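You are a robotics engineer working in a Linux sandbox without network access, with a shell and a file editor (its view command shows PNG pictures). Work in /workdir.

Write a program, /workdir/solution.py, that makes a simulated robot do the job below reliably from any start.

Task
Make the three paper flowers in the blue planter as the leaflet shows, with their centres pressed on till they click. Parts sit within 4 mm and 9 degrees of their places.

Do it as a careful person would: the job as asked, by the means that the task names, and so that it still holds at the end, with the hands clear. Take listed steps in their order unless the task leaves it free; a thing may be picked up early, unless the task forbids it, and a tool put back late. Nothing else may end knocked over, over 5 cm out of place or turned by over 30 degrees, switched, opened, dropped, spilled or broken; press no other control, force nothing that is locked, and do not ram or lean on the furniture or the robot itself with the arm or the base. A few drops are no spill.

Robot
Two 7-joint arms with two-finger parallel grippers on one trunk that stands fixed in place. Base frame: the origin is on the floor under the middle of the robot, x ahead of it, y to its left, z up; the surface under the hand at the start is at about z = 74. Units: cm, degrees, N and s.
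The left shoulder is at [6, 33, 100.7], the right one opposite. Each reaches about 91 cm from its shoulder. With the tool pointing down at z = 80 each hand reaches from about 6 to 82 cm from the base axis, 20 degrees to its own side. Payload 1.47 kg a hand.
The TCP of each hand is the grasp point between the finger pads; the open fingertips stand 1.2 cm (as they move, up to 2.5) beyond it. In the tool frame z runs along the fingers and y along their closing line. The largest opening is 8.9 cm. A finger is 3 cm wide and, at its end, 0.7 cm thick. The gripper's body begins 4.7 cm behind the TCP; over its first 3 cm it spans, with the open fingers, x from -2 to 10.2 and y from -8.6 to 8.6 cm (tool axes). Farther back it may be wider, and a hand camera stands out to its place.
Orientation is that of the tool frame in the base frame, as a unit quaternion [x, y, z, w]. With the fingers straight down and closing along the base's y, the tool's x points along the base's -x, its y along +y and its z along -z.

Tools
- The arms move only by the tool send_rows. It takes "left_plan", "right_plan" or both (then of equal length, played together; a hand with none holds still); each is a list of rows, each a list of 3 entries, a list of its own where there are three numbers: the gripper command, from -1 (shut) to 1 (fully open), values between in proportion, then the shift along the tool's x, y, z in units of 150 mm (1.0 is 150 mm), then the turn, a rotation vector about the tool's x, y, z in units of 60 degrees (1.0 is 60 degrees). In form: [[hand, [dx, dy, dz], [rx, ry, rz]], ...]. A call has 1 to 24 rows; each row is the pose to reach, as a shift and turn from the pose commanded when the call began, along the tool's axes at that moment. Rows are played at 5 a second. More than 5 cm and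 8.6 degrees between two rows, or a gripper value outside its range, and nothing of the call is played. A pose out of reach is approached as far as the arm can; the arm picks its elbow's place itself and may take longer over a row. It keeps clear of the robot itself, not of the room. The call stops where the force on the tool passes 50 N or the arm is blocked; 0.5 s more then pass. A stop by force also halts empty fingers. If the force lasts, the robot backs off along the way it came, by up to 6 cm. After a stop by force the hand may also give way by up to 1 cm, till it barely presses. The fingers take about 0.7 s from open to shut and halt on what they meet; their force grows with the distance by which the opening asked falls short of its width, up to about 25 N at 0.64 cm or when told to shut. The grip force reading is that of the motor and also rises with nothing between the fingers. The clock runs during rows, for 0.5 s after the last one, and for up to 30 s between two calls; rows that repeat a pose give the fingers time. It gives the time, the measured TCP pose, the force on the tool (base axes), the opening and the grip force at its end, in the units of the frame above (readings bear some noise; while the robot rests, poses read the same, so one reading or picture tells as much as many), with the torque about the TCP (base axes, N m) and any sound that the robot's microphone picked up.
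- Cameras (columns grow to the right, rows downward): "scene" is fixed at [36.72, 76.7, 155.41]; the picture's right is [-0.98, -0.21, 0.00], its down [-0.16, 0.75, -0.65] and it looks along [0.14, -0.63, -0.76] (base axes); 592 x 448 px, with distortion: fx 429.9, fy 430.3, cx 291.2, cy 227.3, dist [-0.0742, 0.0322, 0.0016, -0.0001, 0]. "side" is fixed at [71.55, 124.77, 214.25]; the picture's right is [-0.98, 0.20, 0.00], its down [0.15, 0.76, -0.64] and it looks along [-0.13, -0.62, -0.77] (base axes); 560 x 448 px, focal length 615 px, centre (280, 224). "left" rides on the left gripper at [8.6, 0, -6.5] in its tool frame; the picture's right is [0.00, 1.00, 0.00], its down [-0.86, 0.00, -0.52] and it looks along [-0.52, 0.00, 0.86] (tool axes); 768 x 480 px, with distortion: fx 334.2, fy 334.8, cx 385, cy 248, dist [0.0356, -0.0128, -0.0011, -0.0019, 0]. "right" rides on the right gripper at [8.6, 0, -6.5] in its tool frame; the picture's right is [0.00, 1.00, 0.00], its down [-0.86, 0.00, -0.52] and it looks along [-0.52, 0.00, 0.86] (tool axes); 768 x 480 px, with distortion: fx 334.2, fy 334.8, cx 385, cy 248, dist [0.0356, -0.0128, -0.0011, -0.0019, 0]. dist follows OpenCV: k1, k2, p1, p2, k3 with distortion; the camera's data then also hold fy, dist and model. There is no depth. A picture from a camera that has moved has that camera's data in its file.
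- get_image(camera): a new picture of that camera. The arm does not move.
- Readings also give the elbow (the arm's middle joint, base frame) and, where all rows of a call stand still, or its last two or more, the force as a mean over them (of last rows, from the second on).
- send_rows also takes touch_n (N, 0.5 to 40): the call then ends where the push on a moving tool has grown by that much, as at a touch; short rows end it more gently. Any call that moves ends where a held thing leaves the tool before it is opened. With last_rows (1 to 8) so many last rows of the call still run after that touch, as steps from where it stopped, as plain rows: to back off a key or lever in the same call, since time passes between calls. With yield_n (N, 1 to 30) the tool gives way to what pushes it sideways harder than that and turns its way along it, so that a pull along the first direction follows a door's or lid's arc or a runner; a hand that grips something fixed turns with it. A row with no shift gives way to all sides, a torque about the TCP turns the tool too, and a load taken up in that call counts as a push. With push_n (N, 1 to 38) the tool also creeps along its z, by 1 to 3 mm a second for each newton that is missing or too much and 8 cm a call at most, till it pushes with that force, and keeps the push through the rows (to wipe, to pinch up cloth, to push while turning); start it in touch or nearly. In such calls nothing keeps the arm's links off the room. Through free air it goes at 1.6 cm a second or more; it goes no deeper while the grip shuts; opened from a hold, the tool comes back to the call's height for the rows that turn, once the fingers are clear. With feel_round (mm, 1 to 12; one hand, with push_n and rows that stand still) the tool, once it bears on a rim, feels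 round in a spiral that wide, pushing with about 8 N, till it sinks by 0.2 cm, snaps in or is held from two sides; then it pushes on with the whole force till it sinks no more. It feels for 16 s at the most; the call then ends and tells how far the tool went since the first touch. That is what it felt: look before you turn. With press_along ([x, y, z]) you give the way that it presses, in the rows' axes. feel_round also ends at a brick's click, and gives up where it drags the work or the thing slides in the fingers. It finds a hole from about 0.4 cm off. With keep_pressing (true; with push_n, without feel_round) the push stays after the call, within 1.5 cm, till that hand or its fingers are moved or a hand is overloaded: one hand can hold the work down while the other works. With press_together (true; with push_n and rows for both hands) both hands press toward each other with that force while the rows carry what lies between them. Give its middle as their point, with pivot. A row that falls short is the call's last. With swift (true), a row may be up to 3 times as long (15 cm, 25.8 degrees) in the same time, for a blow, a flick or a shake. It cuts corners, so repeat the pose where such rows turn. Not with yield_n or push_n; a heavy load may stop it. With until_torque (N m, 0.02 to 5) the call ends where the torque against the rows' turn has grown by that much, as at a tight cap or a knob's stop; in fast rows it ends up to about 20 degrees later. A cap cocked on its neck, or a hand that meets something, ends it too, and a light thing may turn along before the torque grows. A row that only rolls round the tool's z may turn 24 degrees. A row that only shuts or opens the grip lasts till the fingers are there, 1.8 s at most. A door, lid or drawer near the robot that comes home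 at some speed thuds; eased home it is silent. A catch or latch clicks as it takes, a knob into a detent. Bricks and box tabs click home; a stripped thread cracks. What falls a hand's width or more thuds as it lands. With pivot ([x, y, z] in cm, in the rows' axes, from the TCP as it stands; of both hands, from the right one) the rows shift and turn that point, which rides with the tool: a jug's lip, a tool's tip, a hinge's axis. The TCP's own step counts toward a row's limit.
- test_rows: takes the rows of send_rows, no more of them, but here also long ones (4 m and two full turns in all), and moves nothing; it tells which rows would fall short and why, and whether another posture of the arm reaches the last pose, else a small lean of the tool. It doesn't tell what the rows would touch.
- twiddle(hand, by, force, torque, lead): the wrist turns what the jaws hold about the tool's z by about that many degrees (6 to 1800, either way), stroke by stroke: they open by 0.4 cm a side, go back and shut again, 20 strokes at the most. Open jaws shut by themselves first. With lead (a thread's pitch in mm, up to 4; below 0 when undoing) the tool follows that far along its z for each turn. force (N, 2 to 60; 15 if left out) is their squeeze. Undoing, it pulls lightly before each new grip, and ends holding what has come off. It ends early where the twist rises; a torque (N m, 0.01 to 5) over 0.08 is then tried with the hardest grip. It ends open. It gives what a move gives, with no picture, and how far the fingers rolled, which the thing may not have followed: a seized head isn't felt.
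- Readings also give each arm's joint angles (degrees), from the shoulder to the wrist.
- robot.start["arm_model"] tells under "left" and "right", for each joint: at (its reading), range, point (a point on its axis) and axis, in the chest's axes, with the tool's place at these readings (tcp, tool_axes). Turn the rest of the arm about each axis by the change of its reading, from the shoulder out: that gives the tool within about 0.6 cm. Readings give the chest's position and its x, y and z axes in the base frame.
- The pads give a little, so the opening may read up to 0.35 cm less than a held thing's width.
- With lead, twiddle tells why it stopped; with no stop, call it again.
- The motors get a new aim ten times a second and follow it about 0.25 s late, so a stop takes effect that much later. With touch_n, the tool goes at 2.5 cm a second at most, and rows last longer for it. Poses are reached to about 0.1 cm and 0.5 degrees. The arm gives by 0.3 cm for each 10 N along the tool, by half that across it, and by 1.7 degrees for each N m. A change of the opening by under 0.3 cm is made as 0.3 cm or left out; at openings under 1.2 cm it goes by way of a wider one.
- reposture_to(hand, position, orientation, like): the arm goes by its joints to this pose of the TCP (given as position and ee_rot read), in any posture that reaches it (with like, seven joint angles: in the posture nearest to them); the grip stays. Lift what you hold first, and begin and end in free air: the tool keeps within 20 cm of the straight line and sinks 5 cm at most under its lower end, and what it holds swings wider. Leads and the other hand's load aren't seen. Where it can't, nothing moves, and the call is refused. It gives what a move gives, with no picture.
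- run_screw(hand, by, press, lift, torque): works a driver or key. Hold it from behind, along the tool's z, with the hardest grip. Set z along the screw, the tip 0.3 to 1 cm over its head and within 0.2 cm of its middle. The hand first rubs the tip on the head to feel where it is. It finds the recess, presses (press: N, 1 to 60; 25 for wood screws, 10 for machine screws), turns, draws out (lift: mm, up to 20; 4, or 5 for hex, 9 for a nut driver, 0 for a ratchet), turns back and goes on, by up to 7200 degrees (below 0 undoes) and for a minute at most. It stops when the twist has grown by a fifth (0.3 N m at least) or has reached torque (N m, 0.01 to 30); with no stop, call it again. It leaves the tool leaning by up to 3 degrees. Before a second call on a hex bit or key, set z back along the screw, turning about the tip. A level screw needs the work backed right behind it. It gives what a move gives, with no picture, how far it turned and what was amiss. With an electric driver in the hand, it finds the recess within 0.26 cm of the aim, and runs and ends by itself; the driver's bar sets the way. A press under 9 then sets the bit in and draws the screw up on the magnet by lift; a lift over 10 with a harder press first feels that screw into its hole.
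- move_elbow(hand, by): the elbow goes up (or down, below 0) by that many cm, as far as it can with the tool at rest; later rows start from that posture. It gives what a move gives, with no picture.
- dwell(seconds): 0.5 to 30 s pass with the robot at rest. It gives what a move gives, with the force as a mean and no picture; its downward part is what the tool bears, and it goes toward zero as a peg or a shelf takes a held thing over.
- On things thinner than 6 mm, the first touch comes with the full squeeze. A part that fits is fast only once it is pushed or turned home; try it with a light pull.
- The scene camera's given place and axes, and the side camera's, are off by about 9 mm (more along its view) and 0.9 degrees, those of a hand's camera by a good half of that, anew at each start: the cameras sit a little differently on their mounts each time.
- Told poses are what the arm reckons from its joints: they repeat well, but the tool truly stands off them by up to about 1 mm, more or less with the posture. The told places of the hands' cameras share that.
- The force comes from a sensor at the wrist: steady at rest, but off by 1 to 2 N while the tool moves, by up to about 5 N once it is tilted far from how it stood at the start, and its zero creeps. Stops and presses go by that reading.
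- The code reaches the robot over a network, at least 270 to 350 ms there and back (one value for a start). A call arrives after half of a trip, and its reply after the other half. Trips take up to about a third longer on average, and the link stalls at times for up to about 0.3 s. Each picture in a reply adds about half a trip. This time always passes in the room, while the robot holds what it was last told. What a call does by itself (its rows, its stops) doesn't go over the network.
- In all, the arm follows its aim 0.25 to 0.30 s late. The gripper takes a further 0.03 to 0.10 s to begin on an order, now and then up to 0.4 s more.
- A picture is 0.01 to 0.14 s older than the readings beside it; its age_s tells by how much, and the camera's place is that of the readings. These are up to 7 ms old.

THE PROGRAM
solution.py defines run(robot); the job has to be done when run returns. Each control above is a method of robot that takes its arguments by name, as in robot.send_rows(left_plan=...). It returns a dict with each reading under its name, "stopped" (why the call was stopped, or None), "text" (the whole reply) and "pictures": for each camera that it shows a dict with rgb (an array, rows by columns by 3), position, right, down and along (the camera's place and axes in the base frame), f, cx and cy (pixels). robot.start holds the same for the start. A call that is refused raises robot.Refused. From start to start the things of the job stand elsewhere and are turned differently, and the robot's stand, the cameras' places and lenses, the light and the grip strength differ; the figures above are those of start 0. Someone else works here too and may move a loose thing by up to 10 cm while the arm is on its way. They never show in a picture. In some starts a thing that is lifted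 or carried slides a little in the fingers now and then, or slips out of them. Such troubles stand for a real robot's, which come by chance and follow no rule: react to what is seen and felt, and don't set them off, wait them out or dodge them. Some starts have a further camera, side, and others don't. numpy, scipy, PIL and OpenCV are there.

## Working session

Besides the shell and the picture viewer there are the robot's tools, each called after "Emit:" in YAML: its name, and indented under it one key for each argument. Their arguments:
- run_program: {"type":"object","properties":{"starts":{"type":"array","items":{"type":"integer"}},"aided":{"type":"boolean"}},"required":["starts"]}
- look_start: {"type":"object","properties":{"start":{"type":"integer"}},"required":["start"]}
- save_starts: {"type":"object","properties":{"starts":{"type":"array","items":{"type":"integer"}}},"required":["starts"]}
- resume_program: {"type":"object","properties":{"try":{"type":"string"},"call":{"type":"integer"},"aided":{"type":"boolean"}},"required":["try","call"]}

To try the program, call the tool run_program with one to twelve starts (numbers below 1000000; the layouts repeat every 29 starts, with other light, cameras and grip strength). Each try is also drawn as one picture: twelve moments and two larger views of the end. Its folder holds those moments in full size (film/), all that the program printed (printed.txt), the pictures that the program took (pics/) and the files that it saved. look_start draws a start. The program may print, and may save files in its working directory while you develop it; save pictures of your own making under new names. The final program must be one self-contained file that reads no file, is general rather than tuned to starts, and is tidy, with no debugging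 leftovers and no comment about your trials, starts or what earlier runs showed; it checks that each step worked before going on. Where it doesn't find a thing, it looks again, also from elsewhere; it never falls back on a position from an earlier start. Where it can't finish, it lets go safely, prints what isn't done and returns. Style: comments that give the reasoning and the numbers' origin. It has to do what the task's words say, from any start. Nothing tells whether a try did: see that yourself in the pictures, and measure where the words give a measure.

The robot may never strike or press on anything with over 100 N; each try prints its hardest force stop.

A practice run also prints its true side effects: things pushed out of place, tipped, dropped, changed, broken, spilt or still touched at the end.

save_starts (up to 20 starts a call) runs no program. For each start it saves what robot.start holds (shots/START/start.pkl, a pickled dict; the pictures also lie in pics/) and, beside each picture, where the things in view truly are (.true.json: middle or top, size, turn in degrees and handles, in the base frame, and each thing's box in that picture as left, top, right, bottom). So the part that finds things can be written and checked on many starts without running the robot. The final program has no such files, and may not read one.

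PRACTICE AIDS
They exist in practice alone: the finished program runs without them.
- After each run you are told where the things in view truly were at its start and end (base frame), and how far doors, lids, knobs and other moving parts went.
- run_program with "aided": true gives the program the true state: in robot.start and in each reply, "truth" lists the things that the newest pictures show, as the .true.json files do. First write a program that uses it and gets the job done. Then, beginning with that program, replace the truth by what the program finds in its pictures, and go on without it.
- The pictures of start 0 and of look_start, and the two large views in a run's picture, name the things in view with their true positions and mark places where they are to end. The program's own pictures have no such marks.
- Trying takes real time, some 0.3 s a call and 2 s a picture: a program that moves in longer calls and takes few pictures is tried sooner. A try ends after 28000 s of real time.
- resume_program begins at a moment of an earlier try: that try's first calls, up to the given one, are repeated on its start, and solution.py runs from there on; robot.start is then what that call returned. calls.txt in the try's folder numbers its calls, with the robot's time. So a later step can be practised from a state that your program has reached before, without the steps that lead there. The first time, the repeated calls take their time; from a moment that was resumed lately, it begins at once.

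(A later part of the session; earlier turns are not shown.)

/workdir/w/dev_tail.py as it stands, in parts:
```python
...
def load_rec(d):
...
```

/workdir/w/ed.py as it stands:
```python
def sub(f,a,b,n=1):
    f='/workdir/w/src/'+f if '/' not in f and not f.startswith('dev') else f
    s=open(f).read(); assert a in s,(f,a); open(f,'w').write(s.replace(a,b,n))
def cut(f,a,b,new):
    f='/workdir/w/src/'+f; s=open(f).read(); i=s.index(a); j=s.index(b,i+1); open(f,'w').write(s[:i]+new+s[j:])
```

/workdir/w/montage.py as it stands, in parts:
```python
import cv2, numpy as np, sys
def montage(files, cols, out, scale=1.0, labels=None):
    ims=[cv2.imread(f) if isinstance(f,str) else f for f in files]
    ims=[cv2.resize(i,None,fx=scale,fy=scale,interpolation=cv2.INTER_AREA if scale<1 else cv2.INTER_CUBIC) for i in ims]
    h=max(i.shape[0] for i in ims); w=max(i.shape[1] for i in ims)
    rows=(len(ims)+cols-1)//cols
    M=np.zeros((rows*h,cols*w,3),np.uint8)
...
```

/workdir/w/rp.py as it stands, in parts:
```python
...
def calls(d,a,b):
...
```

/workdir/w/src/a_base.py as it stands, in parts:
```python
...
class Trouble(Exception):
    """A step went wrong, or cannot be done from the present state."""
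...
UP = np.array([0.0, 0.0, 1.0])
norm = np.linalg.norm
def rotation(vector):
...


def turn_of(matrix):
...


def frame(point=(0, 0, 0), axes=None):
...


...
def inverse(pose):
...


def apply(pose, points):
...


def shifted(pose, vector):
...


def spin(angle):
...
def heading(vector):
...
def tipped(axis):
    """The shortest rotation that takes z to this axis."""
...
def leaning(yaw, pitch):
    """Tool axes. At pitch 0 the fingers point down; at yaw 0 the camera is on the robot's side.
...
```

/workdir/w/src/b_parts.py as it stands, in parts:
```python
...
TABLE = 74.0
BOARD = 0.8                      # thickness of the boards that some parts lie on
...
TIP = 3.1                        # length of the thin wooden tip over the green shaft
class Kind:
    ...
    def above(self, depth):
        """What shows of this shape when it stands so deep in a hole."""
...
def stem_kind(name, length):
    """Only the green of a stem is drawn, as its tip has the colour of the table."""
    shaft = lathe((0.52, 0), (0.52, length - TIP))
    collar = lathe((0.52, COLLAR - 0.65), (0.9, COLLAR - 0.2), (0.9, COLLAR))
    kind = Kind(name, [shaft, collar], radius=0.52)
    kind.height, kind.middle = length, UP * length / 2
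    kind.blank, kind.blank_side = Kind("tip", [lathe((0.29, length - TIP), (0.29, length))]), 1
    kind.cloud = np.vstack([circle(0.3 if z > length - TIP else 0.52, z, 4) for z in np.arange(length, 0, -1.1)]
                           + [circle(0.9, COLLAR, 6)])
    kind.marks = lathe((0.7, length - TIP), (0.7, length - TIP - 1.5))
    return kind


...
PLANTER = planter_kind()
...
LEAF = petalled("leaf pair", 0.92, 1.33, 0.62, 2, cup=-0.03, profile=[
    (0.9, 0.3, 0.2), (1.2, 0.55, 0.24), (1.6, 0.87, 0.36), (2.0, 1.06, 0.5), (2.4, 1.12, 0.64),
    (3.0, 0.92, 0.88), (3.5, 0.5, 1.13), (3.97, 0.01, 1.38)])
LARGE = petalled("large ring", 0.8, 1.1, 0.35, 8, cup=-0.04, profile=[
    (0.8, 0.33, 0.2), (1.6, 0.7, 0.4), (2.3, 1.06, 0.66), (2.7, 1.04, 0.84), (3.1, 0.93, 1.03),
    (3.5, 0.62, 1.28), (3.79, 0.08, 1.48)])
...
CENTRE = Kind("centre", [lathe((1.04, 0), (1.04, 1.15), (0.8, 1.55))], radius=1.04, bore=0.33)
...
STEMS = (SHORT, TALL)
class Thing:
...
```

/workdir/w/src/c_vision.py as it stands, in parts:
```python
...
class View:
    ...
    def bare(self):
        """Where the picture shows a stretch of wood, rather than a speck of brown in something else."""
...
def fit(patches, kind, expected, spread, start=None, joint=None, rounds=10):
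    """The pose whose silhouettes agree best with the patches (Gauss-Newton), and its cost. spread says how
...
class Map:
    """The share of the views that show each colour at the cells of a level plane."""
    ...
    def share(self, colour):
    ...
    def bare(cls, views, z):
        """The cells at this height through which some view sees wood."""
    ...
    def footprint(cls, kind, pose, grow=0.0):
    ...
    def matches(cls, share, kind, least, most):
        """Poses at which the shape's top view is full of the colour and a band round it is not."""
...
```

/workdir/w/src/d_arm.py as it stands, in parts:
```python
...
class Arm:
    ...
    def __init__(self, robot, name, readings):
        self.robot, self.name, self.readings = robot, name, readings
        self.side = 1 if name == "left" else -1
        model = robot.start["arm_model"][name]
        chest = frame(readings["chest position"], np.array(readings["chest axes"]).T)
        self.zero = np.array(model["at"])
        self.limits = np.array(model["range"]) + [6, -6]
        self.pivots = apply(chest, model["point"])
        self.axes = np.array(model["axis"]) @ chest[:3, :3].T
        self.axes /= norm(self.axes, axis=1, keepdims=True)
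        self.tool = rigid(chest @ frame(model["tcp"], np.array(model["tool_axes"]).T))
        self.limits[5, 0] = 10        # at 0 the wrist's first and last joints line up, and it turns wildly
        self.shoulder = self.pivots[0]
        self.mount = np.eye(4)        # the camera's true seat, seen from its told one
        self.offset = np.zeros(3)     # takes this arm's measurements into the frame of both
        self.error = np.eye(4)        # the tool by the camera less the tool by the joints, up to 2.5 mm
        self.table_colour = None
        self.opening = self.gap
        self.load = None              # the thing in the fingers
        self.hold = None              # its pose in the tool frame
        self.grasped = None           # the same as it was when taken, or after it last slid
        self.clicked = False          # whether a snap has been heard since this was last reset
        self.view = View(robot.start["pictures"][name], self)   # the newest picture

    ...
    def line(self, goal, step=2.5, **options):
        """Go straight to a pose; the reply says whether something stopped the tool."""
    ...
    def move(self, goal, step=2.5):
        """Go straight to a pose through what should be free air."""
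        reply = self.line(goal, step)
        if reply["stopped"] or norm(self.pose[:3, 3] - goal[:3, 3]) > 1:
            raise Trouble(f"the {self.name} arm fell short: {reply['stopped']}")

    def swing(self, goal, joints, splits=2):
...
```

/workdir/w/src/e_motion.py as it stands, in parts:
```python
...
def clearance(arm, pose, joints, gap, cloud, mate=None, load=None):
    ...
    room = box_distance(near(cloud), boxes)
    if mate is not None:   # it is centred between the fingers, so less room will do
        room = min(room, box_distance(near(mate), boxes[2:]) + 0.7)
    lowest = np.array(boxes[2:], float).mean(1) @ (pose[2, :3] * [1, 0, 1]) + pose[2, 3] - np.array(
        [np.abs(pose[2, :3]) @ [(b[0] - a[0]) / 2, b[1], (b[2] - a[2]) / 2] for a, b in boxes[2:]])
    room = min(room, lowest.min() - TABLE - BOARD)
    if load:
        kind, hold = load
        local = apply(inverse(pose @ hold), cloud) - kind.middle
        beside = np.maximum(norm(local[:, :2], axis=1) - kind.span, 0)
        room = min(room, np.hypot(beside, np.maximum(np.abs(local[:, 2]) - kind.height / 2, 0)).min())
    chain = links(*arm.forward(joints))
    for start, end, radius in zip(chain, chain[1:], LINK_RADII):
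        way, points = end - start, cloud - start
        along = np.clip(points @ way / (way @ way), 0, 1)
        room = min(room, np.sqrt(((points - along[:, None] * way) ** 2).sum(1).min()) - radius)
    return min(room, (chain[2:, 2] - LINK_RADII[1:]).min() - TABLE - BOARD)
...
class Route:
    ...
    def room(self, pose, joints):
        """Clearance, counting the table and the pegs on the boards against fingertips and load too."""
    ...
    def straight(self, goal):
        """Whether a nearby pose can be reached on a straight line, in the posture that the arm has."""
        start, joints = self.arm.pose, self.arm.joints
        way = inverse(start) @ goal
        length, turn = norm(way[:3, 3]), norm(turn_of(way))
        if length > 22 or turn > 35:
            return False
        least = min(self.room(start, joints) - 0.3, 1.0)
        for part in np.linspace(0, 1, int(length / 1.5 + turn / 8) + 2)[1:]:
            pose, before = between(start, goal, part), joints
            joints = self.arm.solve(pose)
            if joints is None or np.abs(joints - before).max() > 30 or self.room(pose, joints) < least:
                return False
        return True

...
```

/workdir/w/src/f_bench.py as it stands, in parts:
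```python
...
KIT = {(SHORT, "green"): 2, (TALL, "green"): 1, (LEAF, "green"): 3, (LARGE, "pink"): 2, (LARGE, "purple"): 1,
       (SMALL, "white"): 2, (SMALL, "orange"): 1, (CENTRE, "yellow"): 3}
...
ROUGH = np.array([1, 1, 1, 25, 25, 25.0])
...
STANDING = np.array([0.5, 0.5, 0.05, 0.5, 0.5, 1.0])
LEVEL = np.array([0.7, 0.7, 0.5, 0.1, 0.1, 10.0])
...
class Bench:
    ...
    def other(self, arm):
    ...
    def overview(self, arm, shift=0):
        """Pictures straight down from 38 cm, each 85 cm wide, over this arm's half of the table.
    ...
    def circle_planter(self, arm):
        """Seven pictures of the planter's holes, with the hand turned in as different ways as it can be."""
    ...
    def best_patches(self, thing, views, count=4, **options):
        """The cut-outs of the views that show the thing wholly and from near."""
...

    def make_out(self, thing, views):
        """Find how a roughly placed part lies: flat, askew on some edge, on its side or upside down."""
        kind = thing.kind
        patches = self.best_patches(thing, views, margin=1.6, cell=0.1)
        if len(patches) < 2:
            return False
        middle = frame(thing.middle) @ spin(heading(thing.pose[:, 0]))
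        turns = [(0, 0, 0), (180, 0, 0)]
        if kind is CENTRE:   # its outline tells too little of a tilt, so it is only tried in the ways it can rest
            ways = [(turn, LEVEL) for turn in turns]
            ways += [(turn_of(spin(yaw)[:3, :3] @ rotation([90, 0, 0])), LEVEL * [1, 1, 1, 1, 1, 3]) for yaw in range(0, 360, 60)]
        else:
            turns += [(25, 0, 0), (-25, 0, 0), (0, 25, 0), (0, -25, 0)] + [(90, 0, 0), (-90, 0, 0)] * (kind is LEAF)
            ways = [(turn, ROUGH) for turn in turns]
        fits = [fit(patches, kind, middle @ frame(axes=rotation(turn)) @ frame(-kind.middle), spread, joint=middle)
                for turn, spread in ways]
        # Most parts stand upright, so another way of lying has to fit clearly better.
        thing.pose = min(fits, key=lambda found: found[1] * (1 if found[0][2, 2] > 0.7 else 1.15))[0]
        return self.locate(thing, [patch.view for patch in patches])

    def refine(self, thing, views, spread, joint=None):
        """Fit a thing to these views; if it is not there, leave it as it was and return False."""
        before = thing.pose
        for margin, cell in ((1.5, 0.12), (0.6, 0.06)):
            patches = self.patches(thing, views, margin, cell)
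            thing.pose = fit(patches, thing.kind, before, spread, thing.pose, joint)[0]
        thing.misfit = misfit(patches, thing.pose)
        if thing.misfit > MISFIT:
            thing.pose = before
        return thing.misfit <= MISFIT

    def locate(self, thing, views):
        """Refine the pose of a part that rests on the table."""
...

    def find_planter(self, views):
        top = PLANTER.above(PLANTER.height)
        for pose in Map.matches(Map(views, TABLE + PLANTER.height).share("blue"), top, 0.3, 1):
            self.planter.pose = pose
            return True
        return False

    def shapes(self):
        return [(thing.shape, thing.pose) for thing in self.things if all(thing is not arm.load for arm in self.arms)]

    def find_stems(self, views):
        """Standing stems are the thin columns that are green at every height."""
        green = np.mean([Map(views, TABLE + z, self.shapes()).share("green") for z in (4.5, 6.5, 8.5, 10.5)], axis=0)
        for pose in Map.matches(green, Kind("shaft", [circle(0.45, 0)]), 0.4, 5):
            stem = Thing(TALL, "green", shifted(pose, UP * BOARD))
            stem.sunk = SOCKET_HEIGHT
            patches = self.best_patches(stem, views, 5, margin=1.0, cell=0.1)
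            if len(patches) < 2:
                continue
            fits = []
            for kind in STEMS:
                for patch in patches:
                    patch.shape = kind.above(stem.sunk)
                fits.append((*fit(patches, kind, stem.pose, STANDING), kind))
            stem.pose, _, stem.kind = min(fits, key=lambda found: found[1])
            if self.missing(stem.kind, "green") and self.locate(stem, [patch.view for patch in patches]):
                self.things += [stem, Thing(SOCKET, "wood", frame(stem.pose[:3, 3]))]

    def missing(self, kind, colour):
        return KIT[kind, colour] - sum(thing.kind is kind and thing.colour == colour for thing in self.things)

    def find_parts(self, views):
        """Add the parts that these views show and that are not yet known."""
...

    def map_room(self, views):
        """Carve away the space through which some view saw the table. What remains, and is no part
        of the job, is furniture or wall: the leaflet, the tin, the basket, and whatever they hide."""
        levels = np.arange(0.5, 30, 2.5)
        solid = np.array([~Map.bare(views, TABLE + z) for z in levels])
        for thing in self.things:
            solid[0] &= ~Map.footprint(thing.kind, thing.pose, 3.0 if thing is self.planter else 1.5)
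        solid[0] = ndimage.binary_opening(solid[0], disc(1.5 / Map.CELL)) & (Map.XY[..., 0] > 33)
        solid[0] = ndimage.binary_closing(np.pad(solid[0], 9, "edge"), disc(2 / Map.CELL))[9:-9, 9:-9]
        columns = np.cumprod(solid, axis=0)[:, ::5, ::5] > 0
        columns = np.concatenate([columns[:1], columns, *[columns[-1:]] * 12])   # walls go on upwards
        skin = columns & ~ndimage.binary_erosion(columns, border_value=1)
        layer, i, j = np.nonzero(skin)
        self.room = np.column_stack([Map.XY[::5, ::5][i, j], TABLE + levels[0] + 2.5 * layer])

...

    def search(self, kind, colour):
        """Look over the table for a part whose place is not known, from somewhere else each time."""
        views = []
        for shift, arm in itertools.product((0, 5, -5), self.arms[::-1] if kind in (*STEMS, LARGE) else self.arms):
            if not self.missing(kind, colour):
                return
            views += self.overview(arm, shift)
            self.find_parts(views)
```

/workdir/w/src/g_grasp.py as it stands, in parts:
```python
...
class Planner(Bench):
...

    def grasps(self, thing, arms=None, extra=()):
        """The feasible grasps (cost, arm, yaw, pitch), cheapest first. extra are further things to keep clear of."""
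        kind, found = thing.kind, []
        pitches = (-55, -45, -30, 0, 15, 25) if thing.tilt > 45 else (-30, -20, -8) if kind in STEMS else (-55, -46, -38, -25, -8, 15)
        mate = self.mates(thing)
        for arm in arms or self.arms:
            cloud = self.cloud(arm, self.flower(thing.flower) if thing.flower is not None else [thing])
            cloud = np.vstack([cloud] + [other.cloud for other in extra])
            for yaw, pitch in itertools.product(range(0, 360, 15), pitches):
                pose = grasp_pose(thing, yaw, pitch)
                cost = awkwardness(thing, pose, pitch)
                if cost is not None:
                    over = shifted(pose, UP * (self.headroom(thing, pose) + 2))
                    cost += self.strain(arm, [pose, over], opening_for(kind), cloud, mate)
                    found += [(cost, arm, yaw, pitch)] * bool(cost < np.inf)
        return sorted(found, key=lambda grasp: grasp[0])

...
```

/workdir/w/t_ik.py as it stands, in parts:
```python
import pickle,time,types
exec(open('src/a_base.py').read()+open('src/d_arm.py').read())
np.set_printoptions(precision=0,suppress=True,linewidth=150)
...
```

```bash
cd /workdir/w; cat mk.sh dev_tail.py ed.py lg.sh rp.py; ls; ls ../runs
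```

```text
#!/bin/bash
# mk.sh [run upto]: dev build
cd /workdir/w; cat src/*.py dev_tail.py > ../solution.py
if [ -n "$1" ]; then echo "REPLAY = ('$1', $2)" >> ../solution.py; fi
python -m py_compile ../solution.py


# ---- dev only
import pickle, time, traceback, os, glob
np.set_printoptions(precision=2, suppress=True, linewidth=170)
REPLAY = None
JOINTS = lambda kw: next((np.round(r[kw.get('hand', 'left') + '_joint angles']) for n, k, r in ROBOT.log[::-1] if n != 'get_image'), '')
class Done(BaseException): pass
class Rec:
    """records replies"""
    def __init__(s, robot, n=0, start=None):
        s._r = robot; s.log = []; s.n = s.n0 = n; s.start = start or robot.start; s.snaps = []; s.rooms = []
        s.Refused = robot.Refused if robot else type('Refused', (Exception,), {})
    def __getattr__(s, name):
        def g(**kw):
            if s._r is None: raise Done()
            s.n += 1
            try: r = getattr(s._r, name)(**kw)
            except s.Refused as e:
                s.n -= 1; print('   [%d] REFUSED' % s.n, name, str(e)[:200], np.round(kw.get('like', 0)), JOINTS(kw)); raise
            q = dict(r)
            if r.get('pictures'): q['pictures'] = {c: {k: v for k, v in p.items() if k != 'rgb'} for c, p in r['pictures'].items()}
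            s.log.append((name, kw, q))
            odd = [l for l in r['text'].split('\n') if l and not l.startswith(('left_', 'right_', 'chest', 'clock', 'truth', 'stopped'))]
            if odd and name != 'get_image' and any('leant' in l or 'heard' in l or 'short' in l for l in odd): print('   [%d]' % s.n, name, [l[:130] for l in odd][:3])
            if r.get('stopped') and 'as much as was asked' not in r['stopped']: print('   [%d] STOP' % s.n, name, r['stopped'][:150])
            return r
        return g
    def save(s):
        pickle.dump(dict(start=s.start, log=s.log, n0=s.n0, snaps=s.snaps, rooms=s.rooms, base=REPLAY), open('rec.pkl', 'wb'))
KINDS = {k.name: k for k in (PLANTER, SOCKET, HOLE, SHORT, TALL, LEAF, LARGE, SMALL, CENTRE)}
def _td(t): return copy.deepcopy(dict(vars(t), kind=t.kind.name))
def _dt(d):
    t = Thing(KINDS[d['kind']], d['colour'], d['pose']); vars(t).update(copy.deepcopy(d), kind=t.kind, pose=rigid(d['pose'])); return t
def snap(b, what, thing=None, views=(), **more):
    ix = lambda t: next((i for i, u in enumerate(b.things) if u is t), None)
    if not ROBOT.rooms or ROBOT.rooms[-1] is not b.room: ROBOT.rooms.append(b.room)
    ROBOT.snaps.append(dict(what=what, n=ROBOT.n, things=[_td(t) for t in b.things], planter=_td(b.planter), room=len(ROBOT.rooms) - 1,
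        readings={k: v for k, v in b.arms[0].readings.items() if k not in ('pictures', 'arm_model')},
        arms=[copy.deepcopy(dict({k: v for k, v in vars(a).items() if k not in ('robot', 'readings', 'view', 'load')}, load=ix(a.load))) for a in b.arms],
        thing=None if thing is None else ix(thing) if ix(thing) is not None else _td(thing),
        views=[(getattr(v, 'n', 0), v.arm.name, v.gap, ix(v.load), v.hold) for v in views], more=copy.deepcopy(more)))
def restore(R, S, robot):
    b = Job(robot); b.things = [_dt(d) for d in S['things']]; b.room = R['rooms'][S['room']]
    b.planter = b.things[0] if b.things else _dt(S['planter']); b.arms[0].readings.update(S['readings'])
    for a, d in zip(b.arms, S['arms']):
        lim = a.limits; vars(a).update(d); a.limits = lim; a.hold = a.hold if a.hold is None else rigid(a.hold); a.grasped = a.hold if a.grasped is None else a.grasped; a.load = None if d['load'] is None else b.things[d['load']]
    A = {a.name: a for a in b.arms}; views = []
    for n, name, gap, load, hold in S['views']:
        v = View(rgb(R['log'][n - R['n0'] - 1][2]['pictures'][name]) if n else R['start']['pictures'][name], A[name]); v.n = n
        v.gap, v.load, v.hold = gap, None if load is None else b.things[load], hold; views.append(v)
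    t = S['thing']
    return b, None if t is None else b.things[t] if isinstance(t, int) else _dt(t), views
_vinit = View.__init__
def _vi(self, *a):
    _vinit(self, *a); self.n = ROBOT.n
View.__init__ = _vi
def before(cls, name, pre):
    f = getattr(cls, name)
    def g(self, *a, **k):
        pre(self, *a, **k); return f(self, *a, **k)
    setattr(cls, name, g)
before(Bench, 'refine', lambda b, t, views, spread, joint=None: snap(b, 'refine', t, views, spread=spread, joint=joint))
before(Bench, 'find_parts', lambda b, views: snap(b, 'find_parts', None, views))
before(Bench, 'map_room', lambda b, views: snap(b, 'map_room', None, views))
before(Bench, 'calibrate', lambda b, arm, views: snap(b, 'calibrate', None, views, arm=arm.name))
before(Job, 'add', lambda b, *a: snap(b, 'add'))
before(Job, 'press', lambda b, *a: snap(b, 'add'))
before(Job, 'fetch', lambda b, t, along, g: snap(b, 'fetch', t, along=along))
before(Job, 'mount', lambda b, arm, along, k: snap(b, 'mount', arm.load, along=along))
def load_rec(d):
    d = glob.glob(f'/workdir/runs/{d}')[0]; R = pickle.load(open(d + '/rec.pkl', 'rb'))
    files = [f for f in sorted(glob.glob(d + '/pics/*.png'), key=lambda f: int(os.path.basename(f).split('_')[0])) if not os.path.basename(f).startswith('000_')]
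    k = len(files) - sum(len(r.get('pictures') or {}) for _, _, r in R['log'])
    for name, kw, r in R['log']:
        if isinstance(r, dict) and r.get('pictures'):
            for c, p in r['pictures'].items():
                if 'file' not in p: p['file'] = files[k]; assert c in files[k]; k += 1
    return R
def rgb(p):
    if 'rgb' not in p: p['rgb'] = cv2.imread(p['file'])[:, :, ::-1].copy()
    return p
TN = {'planter': 'flower planter', 'large ring': 'large petal ring', 'small ring': 'small petal ring', 'centre': 'flower centre'}
def cmp(t, T):
    c = [u for u in T or [] if u['name'] == TN.get(t.kind.name, t.kind.name)]
    s = f"{str(t):17} {t.pose[:3,3].round(2)} y{heading(t.pose[:,0]):.0f} t{t.tilt:.0f} mf {getattr(t,'misfit',0):.2f}"
    if not c: return s
    m = apply(t.pose, UP * c[0]['size'][2] / 2); u = min(c, key=lambda u: norm(m - u['centre']))
    dy = wrap(heading(t.pose[:, 0]) - u['yaw'], 360 / t.kind.folds) if t.kind.folds else 0
    return s + f" | err {m-u['centre']} yaw {dy:.0f} tilt {u['tilt']}"
def trace(cls, name, after):
    f = getattr(cls, name)
    def g(self, *a, **k):
        r = f(self, *a, **k)
        s = after(self, r, *a, **k)
        if s: print('[%d] %s: %s' % (ROBOT.n, name, s))
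        return r
    setattr(cls, name, g)
TR = lambda b: b.arms[0].readings.get('truth')
SURVEYED = [False]
def _survey(b, r):
    SURVEYED[0] = True
    return '\n' + '\n'.join('     ' + cmp(t, TR(b)) for t in b.things if t.kind is not SOCKET) + f'\n room {len(b.room)} clock {b.arms[0].readings["clock"]}'
trace(Bench, 'survey', _survey)
trace(Bench, 'calibrate', lambda b, r, arm, views: f'{arm.name} {r} n {len(views)} mount {arm.mount[:3,3]} {turn_of(arm.mount)} off {arm.offset[2]:.2f} {cmp(b.planter, TR(b))}')
trace(Bench, 'refine', lambda b, r, t, views, *a: SURVEYED[0] and f'{len(views)}v {"" if r else "FAILED "}{cmp(t, TR(b))}')
trace(Planner, 'choose', lambda b, r, t, *a: f'{t} {t.middle[:2].round(0)} cost {r[0]:.1f} {r[1].name} {r[2:4]} {r.berth is not None}')
trace(Job, 'take', lambda b, r, t, arm, yaw, pitch: f'gap {arm.gap} above plan {arm.pose[2,3]-grasp_pose(t,yaw,pitch)[2,3]:.2f} F {arm.force}')
trace(Job, 'check_hold', lambda b, r, arm, *a: f'waist {apply(arm.hold, waist(arm.load.kind))} lean {lean(arm.hold):.1f} roll {np.degrees(arm.hold[1,2]):.1f} gap {arm.gap}')
trace(Job, 'find_way_in', lambda b, r, arm, along, *a: f'entry {r[0]} less hole {(r[0]-b.hole(along))[:2]} axis {r[1]}')
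trace(Job, 'slide', lambda b, r, arm, start, axis, depth: f'gone {r:.2f}/{depth:.2f} F {arm.force}')
trace(Job, 'inspect', lambda b, r, arm, t: f'{t} errors {np.array(b.errors(t))} clock {arm.readings["clock"]} cpu {time.process_time():.0f}\n')
trace(Job, 'press', lambda b, r, along: f'clicked {b.flower(along)[-1].clicked}')
trace(Job, 'lay_down', lambda b, r, arm: 'done')
def _add(b, r, *a):
    if not r: raise Done()
trace(Job, 'add', _add)
_run = run
def run(robot):
    global ROBOT, Job
    ROBOT = Rec(robot)
    if REPLAY:
        R = load_rec(REPLAY[0]); S = [S for S in R['snaps'] if S['n'] == REPLAY[1] and S['what'] in ('add', 'mount', 'fetch')][0]
        ROBOT = Rec(robot, S['n'], R['start']); job = restore(R, S, ROBOT)[0]; job.arms[0].readings.update(robot.start)
        job.survey = lambda: None; SURVEYED[0] = True; Job = lambda robot: job
    import sys, io; out = sys.stdout; sys.stdout = io.StringIO()
    try: _run(ROBOT)
    except Done: print('cut short')
    except Exception: traceback.print_exc(file=__import__('sys').stdout)
    print('calls', ROBOT.n, 'cpu %.0f' % time.process_time())
    ROBOT.save(); text = sys.stdout.getvalue(); sys.stdout = out; open('log.txt', 'w').write(text)
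    print('\n'.join(l[:110] for l in text.split('\n') if l.startswith(('Trying', 'The ', 'Giving', 'Not done', 'Done', 'cut', 'calls', 'Traceback')))[-600:])
def sub(f,a,b,n=1):
    f='/workdir/w/src/'+f if '/' not in f and not f.startswith('dev') else f
    s=open(f).read(); assert a in s,(f,a); open(f,'w').write(s.replace(a,b,n))
def cut(f,a,b,new):
    f='/workdir/w/src/'+f; s=open(f).read(); i=s.index(a); j=s.index(b,i+1); open(f,'w').write(s[:i]+new+s[j:])
#!/bin/bash
# lg.sh RUN FROM TO : log lines between call numbers
awk -v a=$2 -v b=$3 'match($0,/^ *\[([0-9]+)\]/){n=substr($0,index($0,"[")+1)+0} n>=a && n<=b && NF' /workdir/runs/$1*/log.txt | sed 's/green //; s/refine: //; s/  */ /g' | cut -c1-${4:-150}
# offline replay: python rp.py RUN [upto] ; leaves JOB, ROBOT
import sys; sys.path.insert(0,"/workdir/w")
exec(''.join(open(f).read() for f in sorted(__import__('glob').glob('/workdir/w/src/*.py')))+open('/workdir/w/dev_tail.py').read())
from montage import montage
def show(p,pose,z=3):
    im=np.exp(p.tones+p.view.arm.table_colour)[...,:3]; g=im[...,2]; im=np.stack([im[...,1]*g,g,im[...,0]*g],-1)-4
    im=255*(np.clip(im,0,255)/255)**0.7*(0.45+0.55*p.weight[...,None])
    im=cv2.resize(im.astype(np.uint8),None,fx=z,fy=z,interpolation=cv2.INTER_CUBIC)
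    for a,c in((p.seen,(255,255,0)),(p.draw(pose),(0,0,255))):
        m=(cv2.resize(a,None,fx=z,fy=z,interpolation=cv2.INTER_LINEAR)>0.5).astype(np.uint8)
        cv2.drawContours(im,cv2.findContours(m,cv2.RETR_LIST,cv2.CHAIN_APPROX_NONE)[0],-1,c,1)
    return im
def state(d,n,what='refine',k=0):
    global ROBOT
    R=load_rec(d) if isinstance(d,str) else d; S=[S for S in R['snaps'] if S['n']==n and S['what']==what][k]; ROBOT=Rec(None,n,R['start']); SURVEYED[0]=True
    return (*restore(R,S,ROBOT),S['more'])
def calls(d,a,b):
    R=load_rec(d)
    for i,(n,kw,r) in [(i,x) for i,x in enumerate(R['log'],1+R.get('n0',0)) if a<=i<=b]:
        h=kw.get('hand') or kw.get('camera') or ('left' if 'left_plan' in kw else 'right')
        o={k:(np.round(v,1).tolist() if not isinstance(v,str) else v) for k,v in kw.items() if not k.endswith('_plan') and k!='hand'}
        if isinstance(r,str): print(i,n,h,o,'REFUSED',r[:300])
        elif n=='get_image': print(i,n,os.path.basename(r['pictures'][h]['file']))
        else: print(i,n,h,len(kw.get(h+'_plan',[])),{k:v for k,v in o.items() if k not in('position','orientation')},r[h+'_position'],'J',np.round(r[h+'_joint angles']).astype(int).tolist(),'F',r[h+'_force'],'gap',r[h+'_finger_gap'],(r['stopped'] or '')[:18],r.get('heard',''))
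def room_pic(job,f):
    im=np.full((400,800,3),255,np.uint8); P=lambda p:(int(400-p[1]*5),int(400-(p[0]-25)*5))
    for p in job.room[np.argsort(job.room[:,2])]:
        h=min(1,(p[2]-74)/30); cv2.circle(im,P(p),4,(int(255*(1-h)),180-int(180*h),int(255*h)),-1)
    for t in job.things:
        for p in t.cloud: cv2.circle(im,P(p),1,(0,120,0),-1)
    cv2.imwrite(f,im); return im
def fits(run,ns,f='a.png',z=3,redo=True):
    R=load_rec(run); ims=[]
    for n in ns:
        job,t,v,m=state(R,n)
        if redo: job.refine(t,v,m['spread'],m['joint'])
        ims+=[show(p,t.pose,z) for p in job.patches(t,v)]
    H=max(i.shape[0] for i in ims); W=max(i.shape[1] for i in ims); c=min(4,len(ims)); ims+= [ims[0]*0]*(-len(ims)%c)
    ims=[np.pad(i,((0,H-i.shape[0]),(0,W-i.shape[1]),(0,0))) for i in ims]
    cv2.imwrite(f,np.vstack([np.hstack(ims[i:i+c]) for i in range(0,len(ims),c)]))
a.png
cal1.py
calib3.py
col.png
col1.py
col2.pkl
col2.py
col3.py
dev_head.py
dev_tail.py
dv.py
e1.py
e2.py
e3.py
e4.py
e5.py
e6.py
e7.py
ed.py
lg.sh
m0.png
m1.png
mk.sh
montage.py
rect.py
room_013_start0.png
room_013_start11.png
room_013_start4.png
rp.py
src
src_bak1
src_bak2
t1.py
t2.py
t3.py
t4.py
t5.py
t6.py
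t7.py
t_ik.py
t_shape.py
t_shape2.py
top.png
truth.py
v1.py
x1.py
x2.py
x_survey.py
xlib.py
003_start4
004_start0
005_start0
006_start0
007_start0
008_start3
009_start3
010_start3
011_start3
012_start3
013_start0
013_start11
013_start4
014_start3
015_start3
016_start3
017_start3
018_start3
019_start3
020_start3
021_start3
022_start1
023_start2
024_start2
025_start2
026_start2
```

```bash
cd /workdir/w; python - <<'E'
exec(open('rp.py').read())
calls('026_start2',655,700)
E
ls ../runs/026_start2; cat ../runs/026_start2/printed.txt | tail -20
```

```text
655 send_rows left 5 {'touch_n': 3.0} [55.19, 12.09, 95.42] J [26, -3, -1, 138, 40, 10, -48] F [-0.1, -0.2, 1.6] gap 2.09 stopped in row 5 ( 
656 send_rows left 2 {} [55.21, 12.09, 95.42] J [26, -3, -1, 138, 40, 10, -48] F [0.0, -0.3, -0.2] gap 3.21  
657 send_rows left 4 {} [55.19, 12.15, 98.81] J [24, -7, 0, 136, 31, 15, -40] F [-0.3, -0.4, -0.8] gap 3.21  
658 send_rows left 4 {} [56.02, 19.54, 99.96] J [20, -10, -7, 135, 30, 25, -47] F [-0.1, 0.3, -0.4] gap 3.21  
659 get_image 720_left.png
660 send_rows left 6 {} [48.24, 9.06, 99.95] J [20, -18, 10, 144, 19, 20, -22] F [-0.2, 0.2, -0.3] gap 3.21  
661 get_image 722_left.png
662 send_rows left 2 {} [48.26, 9.06, 99.95] J [20, -18, 10, 144, 19, 20, -22] F [-0.2, -0.1, -0.5] gap 0.0  
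663 reposture_to left 0 {'like': [31.0, 23.4, 0.0, 89.1, -0.0, 67.5, -14.0]} [56.24, 2.82, 94.83] J [30, 23, 2, 89, -1, 67, -13] F [0.5, -0.2, 0.6] gap 0.0  
664 get_image 725_left.png
665 send_rows left 1 {} [56.07, 2.95, 92.68] J [30, 24, 2, 92, -1, 64, -13] F [0.1, -0.3, 0.4] gap 0.0  
666 send_rows left 15 {'touch_n': 2.0} [56.2, 2.9, 92.24] J [29, 24, 2, 92, -1, 63, -13] F [0.4, 0.0, 1.1] gap 0.0 stopped in row 8 ( 
667 send_rows left 8 {'push_n': 7} [56.28, 2.81, 92.18] J [29, 24, 2, 93, -1, 63, -13] F [0.2, -0.1, 7.0] gap 0.0  
668 send_rows left 8 {'push_n': 12} [56.3, 2.8, 92.15] J [29, 24, 2, 93, -1, 62, -13] F [0.3, 0.1, 11.7] gap 0.0  
669 send_rows left 8 {'push_n': 17} [56.32, 2.82, 92.11] J [29, 24, 2, 94, -1, 62, -13] F [0.5, -0.1, 16.6] gap 0.0  
670 send_rows left 8 {'push_n': 22} [56.39, 2.76, 92.01] J [29, 24, 2, 94, -1, 61, -13] F [0.5, 0.0, 22.5] gap 0.0  snap
671 send_rows left 8 {} [55.82, 3.13, 94.15] J [29, 24, 2, 90, 0, 68, -14] F [0.6, -0.1, 0.2] gap 0.0  
672 send_rows left 2 {} [55.86, 3.16, 97.12] J [29, 23, 2, 86, 0, 73, -14] F [0.3, 0.0, 0.3] gap 0.0  
673 reposture_to left 0 {'like': [-4.4, -44.1, -0.0, 144.8, 0.0, 79.4, -4.4]} [31.89, 35.08, 102.01] J [-4, -44, -1, 145, 0, 80, -4] F [0.2, 0.2, 0.8] gap 0.0  
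calls.txt
film
film.png
log.txt
pics
printed.txt
rec.pkl
solution.py
Giving up: the left arm fell short: None.
calls 673 cpu 4
```

```bash
cd /workdir/w; python - <<'E'
exec(open('rp.py').read())
R=load_rec('026_start2')
for i,(n,kw,r) in enumerate(R['log'],1+R['n0']):
    if 663<=i<=672 and n=='send_rows':
        rot=Rotation.from_quat(r['left_ee_rot']).as_matrix()
        print(i, rot@np.array(kw['left_plan'][-1][1])*15, np.array(kw['left_plan'][-1][2])*60, r['left_position'], turn_of(rot@leaning(0,0).T), r['left_torque'], r['clock'])
        if i in (670,671): print([l for l in r['text'].split('\n') if not l.startswith(('left_','right_','chest','truth'))])
E
tail -12 ../runs/026_start2/calls.txt | cut -c1-200
```

```text
665 [-0.04  0.05 -2.16] [-0.06 -0.04  0.1 ] [56.07, 2.95, 92.68] [ -0.     0.15 135.23] [0.05, 0.0, 0.01] 1144.8
666 [ 0.14 -0.07 -1.41] [-0.06 -0.04  0.1 ] [56.2, 2.9, 92.24] [ -0.15   0.   135.23] [-0.01, 0.05, 0.01] 1147.3
667 [ 0.01 -0.02  0.  ] [0. 0. 0.] [56.28, 2.81, 92.18] [ -0.58   0.15 135.23] [0.03, -0.01, 0.0] 1149.8
668 [-0.07  0.07 -0.  ] [0. 0. 0.] [56.3, 2.8, 92.15] [ -1.02   0.15 135.22] [0.0, -0.01, 0.01] 1152.2
669 [-0.09  0.08 -0.  ] [0. 0. 0.] [56.32, 2.82, 92.11] [ -1.32   0.29 135.22] [-0.01, 0.01, 0.01] 1154.7
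670 [-0.11  0.06 -0.  ] [0. 0. 0.] [56.39, 2.76, 92.01] [ -2.05   0.29 135.17] [0.0, -0.01, 0.01] 1157.1
['clock: 1157.1', "left joints allow a turn about the tool's z of: [170.0, -200.0]", 'heard: snap']
671 [0.01 0.04 3.87] [-0.57 -1.56  0.06] [55.82, 3.13, 94.15] [  1.9    0.15 134.96] [0.01, 0.1, 0.01] 1159.5
['clock: 1159.5', "left joints allow a turn about the tool's z of: [170.0, -200.0]"]
672 [0.01 0.01 3.  ] [0. 0. 0.] [55.86, 3.16, 97.12] [  1.9    0.15 134.96] [0.0, 0.04, 0.01] 1160.9
662 1140.9 s send_rows
663 1143.2 s reposture_to
664 1143.5 s get_image
665 1144.8 s send_rows
666 1147.3 s send_rows
667 1149.8 s send_rows
668 1152.2 s send_rows
669 1154.7 s send_rows
670 1157.1 s send_rows
671 1159.5 s send_rows
672 1160.9 s send_rows
673 1163.6 s reposture_to
```

```bash
cd /workdir/w; rm -rf src_bak3; cp -r src src_bak3; python - <<'E'
from ed import *
# --- arm
sub('d_arm.py','''        """Go straight to a pose through what should be free air."""
        reply = self.line(goal, step)
        if reply["stopped"] or norm(self.pose[:3, 3] - goal[:3, 3]) > 1:
            raise Trouble(f"the {self.name} arm fell short: {reply['stopped']}")
''','''        """Go straight to a pose through what should be free air. Rows count from the pose last
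        aimed at, which after a push is not where the tool is; a second go makes up for that."""
        for allowed in (0.4, 1.0):
            stopped = self.line(goal, step)["stopped"]
            if stopped:
                raise Trouble(f"the {self.name} arm was stopped: {stopped}")
            if norm(self.pose[:3, 3] - goal[:3, 3]) < allowed:
                return
        raise Trouble(f"the {self.name} arm fell short")
''')
sub('e_motion.py','''        least = min(self.room(start, joints) - 0.3, 1.0)
        for part in np.linspace(0, 1, int(length''','''        least = np.clip(self.room(start, joints) - 0.3, 0.3, 1.0)
        for part in np.linspace(0, 1, int(length''')
sub('e_motion.py','local = apply(inverse(pose @ hold), cloud) - kind.middle','local = apply(inverse(pose @ hold), cloud) - UP * kind.height / 2')
sub('b_parts.py','    kind.height, kind.middle = length, UP * length / 2\n','    kind.height = length\n')
sub('b_parts.py','''        self.clicked = False
''','''        self.clicked = False  # whether it has been heard to snap on
''')
# --- bench
cut('f_bench.py','    def make_out(self','    def refine(self','''    def make_out(self, thing, views):
        """Find how a roughly placed part lies: flat, askew on some edge, on its side or upside down."""
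        kind = thing.kind
        patches = self.best_patches(thing, views, margin=1.6, cell=0.1)
        if len(patches) < 2:
            return False
        middle = frame(thing.middle, thing.pose[:3, :3] if kind in STEMS else rotation(UP * heading(thing.pose[:, 0])))
        ways = [(turn, LEVEL if kind is CENTRE else ROUGH) for turn in ((0, 0, 0), (180, 0, 0))]
        if kind is CENTRE:   # its outline tells too little of a tilt, so it is only tried in the ways it can rest
            ways += [(turn_of(spin(yaw)[:3, :3] @ rotation([90, 0, 0])), LEVEL * [1, 1, 1, 1, 1, 3]) for yaw in range(0, 360, 60)]
        elif kind not in STEMS:
            ways += [(turn, ROUGH) for turn in [(25, 0, 0), (-25, 0, 0), (0, 25, 0), (0, -25, 0)]
                     + [(90, 0, 0), (-90, 0, 0)] * (kind is LEAF)]
        fits = [fit(patches, kind, middle @ frame(axes=rotation(turn)) @ frame(-kind.middle), spread, joint=middle)
                for turn, spread in ways]
        # Most parts stand upright, so another way of lying has to fit clearly better.
        thing.pose = min(fits, key=lambda found: found[1] * (1 if found[0][2, 2] > 0.7 else 1.15))[0]
        return self.locate(thing, [patch.view for patch in patches])

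''')
cut('f_bench.py','    def find_planter(self','    def find_stems(self','''    def find_planter(self, views):
        """Place the planter roughly. Of its two ends, the one nearer to the former first end stays the first."""
        top = PLANTER.above(PLANTER.height)
        for pose in Map.matches(Map(views, TABLE + PLANTER.height).share("blue"), top, 0.3, 1):
            self.planter.pose = pose @ spin(180 * (pose[:, 0] @ self.planter.pose[:, 0] < 0))
            return True
        return False

    def follow_planter(self, arm):
        """See whether the planter has been moved, and if so take its flowers along."""
        before, views = self.planter.pose, self.overview(arm)
        top = Thing(PLANTER.above(PLANTER.height), "blue", before)
        flowers = [thing for thing in self.things if thing.flower is not None]
        if self.find_planter(views):
            top.pose, self.planter.pose = self.planter.pose, before
            things, self.things = self.things, []   # where they stand is in doubt, so they must not mask the view
            found = self.refine(top, views, STANDING * [2, 2, 1, 0.1, 0.1, 5])
            self.things = things
            pose = frame((*top.pose[:2, 3], TABLE)) @ spin(heading(top.pose[:, 0]))
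            if found and np.abs(apply(pose, PLANTER.points) - apply(before, PLANTER.points)).max() > 0.3:
                print("The planter has been moved.")
                for thing in [self.planter, *flowers]:
                    thing.pose = pose @ inverse(before) @ thing.pose
                return True
        return False

    def shapes(self, level=TABLE):
        """The known things that could be mistaken for a part on this level, or could hide it."""
        return [(thing.shape, thing.pose) for thing in self.things
                if all(thing is not arm.load for arm in self.arms) and (thing is not self.planter or level < thing.top)]

''')
cut('f_bench.py','    def missing(self','    def map_room(self','''    def find_fallen_stems(self, views):
        """A stem that lies or leans is a rod of green in space; its collar tells which end is the foot."""
        heights = TABLE + np.arange(0.6, 10, 0.6)
        maps = (Map(views, z, self.shapes(z)) for z in heights)
        blobs, count = ndimage.label([(level.share("green") > 0.7) & (level.count > 1) for level in maps], np.ones((3, 3, 3)))
        for label in np.argsort(-np.bincount(blobs.ravel())[1:])[:3] + 1:
            layer, i, j = np.nonzero(blobs == label)
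            points = np.column_stack([Map.XY[i, j], heights[layer]])
            axis = np.linalg.svd(points - points.mean(0), full_matrices=False)[2][0]
            along = (points - points.mean(0)) @ axis
            middle = points.mean(0) + axis * (along.min() + along.max()) / 2
            for kind in sorted(STEMS, key=lambda kind: abs(kind.height - TIP - np.ptp(along))):
                stem = Thing(kind, "green", frame(middle, tipped(axis)) @ frame(-kind.middle))
                if np.ptp(along) > 5 and self.missing(kind, "green") and self.make_out(stem, views):
                    self.things.append(stem)
                    break

    def missing(self, kind, colour):
        return KIT[kind, colour] - sum(thing.kind is kind and thing.colour == colour for thing in self.things)

    def find_flat_parts(self, views, floor, ground):
        """Match the parts' top views on one level. ground marks the cells that a part may lie among."""
        level = Map(views, floor + 0.8, self.shapes(floor + 0.8))
        for kind, colour in KIT:
            if kind in STEMS or not self.missing(kind, colour):
                continue
            for pose in Map.matches(level.share(colour), kind, 0.25, self.missing(kind, colour) + 3):
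                around = np.abs(norm(Map.XY - pose[:2, 3], axis=-1) - kind.span - 1.5) < 1
                thing = Thing(kind, colour, shifted(pose, UP * (floor - TABLE)))
                if self.missing(kind, colour) and ground[around].mean() > 0.5 and self.make_out(thing, views):
                    self.things.append(thing)

    def find_parts(self, views):
        """Add the parts that these views show and that are not yet known."""
        if any(self.missing(kind, "green") for kind in STEMS):
            self.find_stems(views)
        # A part lies on wood or by the planter, unlike the flowers printed on the leaflet.
        near_planter = Map.footprint(PLANTER, self.planter.pose, 5.0)
        self.find_flat_parts(views, TABLE + BOARD / 2, Map.bare(views, TABLE + BOARD / 2) | near_planter)
        if any(self.missing(*part) for part in KIT):
            self.find_flat_parts(views, self.planter.top + 0.5, near_planter)
        if any(self.missing(kind, "green") for kind in STEMS):
            self.find_fallen_stems(views)

''')
s=open('src/f_bench.py').read(); i=s.index('    def search(self')
open('src/f_bench.py','w').write(s[:i]+'''    def search(self, kind, colour):
        """Look over the table for a part whose place is not known, from somewhere else each time."""
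        views = []
        for shift, arm in itertools.product((0, None, 5, -5), self.arms[::-1] if kind in (*STEMS, LARGE) else self.arms):
            if not self.missing(kind, colour):
                return
            views += self.circle_planter(arm) if shift is None else self.overview(arm, shift)
            self.find_parts(views)

''')
sub('g_grasp.py','''    def grasps(self, thing, arms=None, extra=()):
        """The feasible grasps (cost, arm, yaw, pitch), cheapest first. extra are further things to keep clear of."""''','''    def grasps(self, thing, arms=None):
        """The feasible grasps (cost, arm, yaw, pitch), cheapest first."""''')
sub('g_grasp.py','''            cloud = np.vstack([cloud] + [other.cloud for other in extra])
''','')
E
grep -n "refine\|FAILED" ../runs/02[3-6]*/log.txt | awk '{for(i=1;i<=NF;i++) if($i=="mf") m=$(i+1); print $3, $4, $5, $6, m}' | sed 's/\[[^ ]* *//' | awk '{k=$1" "$2" "$3; v[k]=v[k]" "$NF} END{for(k in v) print k, v[k]}' | sort
```

```text
1v FAILED orange  0.34 0.35
1v green leaf  0.07 0.09 0.09 0.09 0.07 0.11 0.16 0.16 0.18 0.18 0.18 0.18 0.15 0.15 0.08 0.11 0.11 0.16 0.20 0.20 0.22 0.22 0.24 0.24 0.22 0.22
1v green short  0.00 0.00 0.00 0.00 0.00 0.00 0.00 0.00 0.00 0.00
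1v green tall  0.00 0.00 0.00 0.00 0.00
1v orange small  0.06 0.17 0.17 0.26 0.26 0.27 0.27 0.28 0.29 0.22 0.22 0.27 0.26 0.27 0.27 0.11 0.23 0.22 0.13 0.21 0.22 0.10 0.23 0.23 0.10 0.10 0.01 0.01 0.00 0.00 0.00
1v pink large  0.02 0.03 0.03 0.05 0.06 0.06 0.12 0.13 0.09 0.09 0.09
1v purple large  0.04 0.15 0.15 0.07 0.10 0.11 0.12 0.12
1v white small  0.04 0.07 0.04 0.04 0.03 0.02 0.14 0.14 0.00 0.02 0.03
1v yellow centre  0.00 0.00 0.00 0.03 0.01 0.00 0.01 0.01 0.09 0.10 0.11 0.06 0.00 0.02 0.00 0.03 0.02 0.19 0.12 0.01 0.06 0.05 0.00 0.00 0.00 0.00
2v FAILED purple  0.45 0.46 0.48
2v green leaf  0.05 0.00 0.05 0.00 0.04 0.04 0.05 0.00
2v green short  0.00 0.00 0.00 0.00 0.00 0.00 0.00 0.00 0.00 0.00
2v green tall  0.00 0.00 0.00 0.00
2v orange small  0.06 0.09 0.08 0.07 0.09 0.09 0.07 0.08 0.08 0.07 0.07 0.02 0.01 0.01
2v pink large  0.03 0.04 0.02 0.03 0.06 0.06
2v purple large  0.03 0.04 0.06 0.14 0.25 0.01
2v white small  0.01 0.04 0.01 0.03 0.15 0.17
2v yellow centre  0.07 0.06 0.01 0.20 0.18 0.15 0.10 0.13 0.13 0.03 0.04 0.05 0.02
4v orange small  0.17
```

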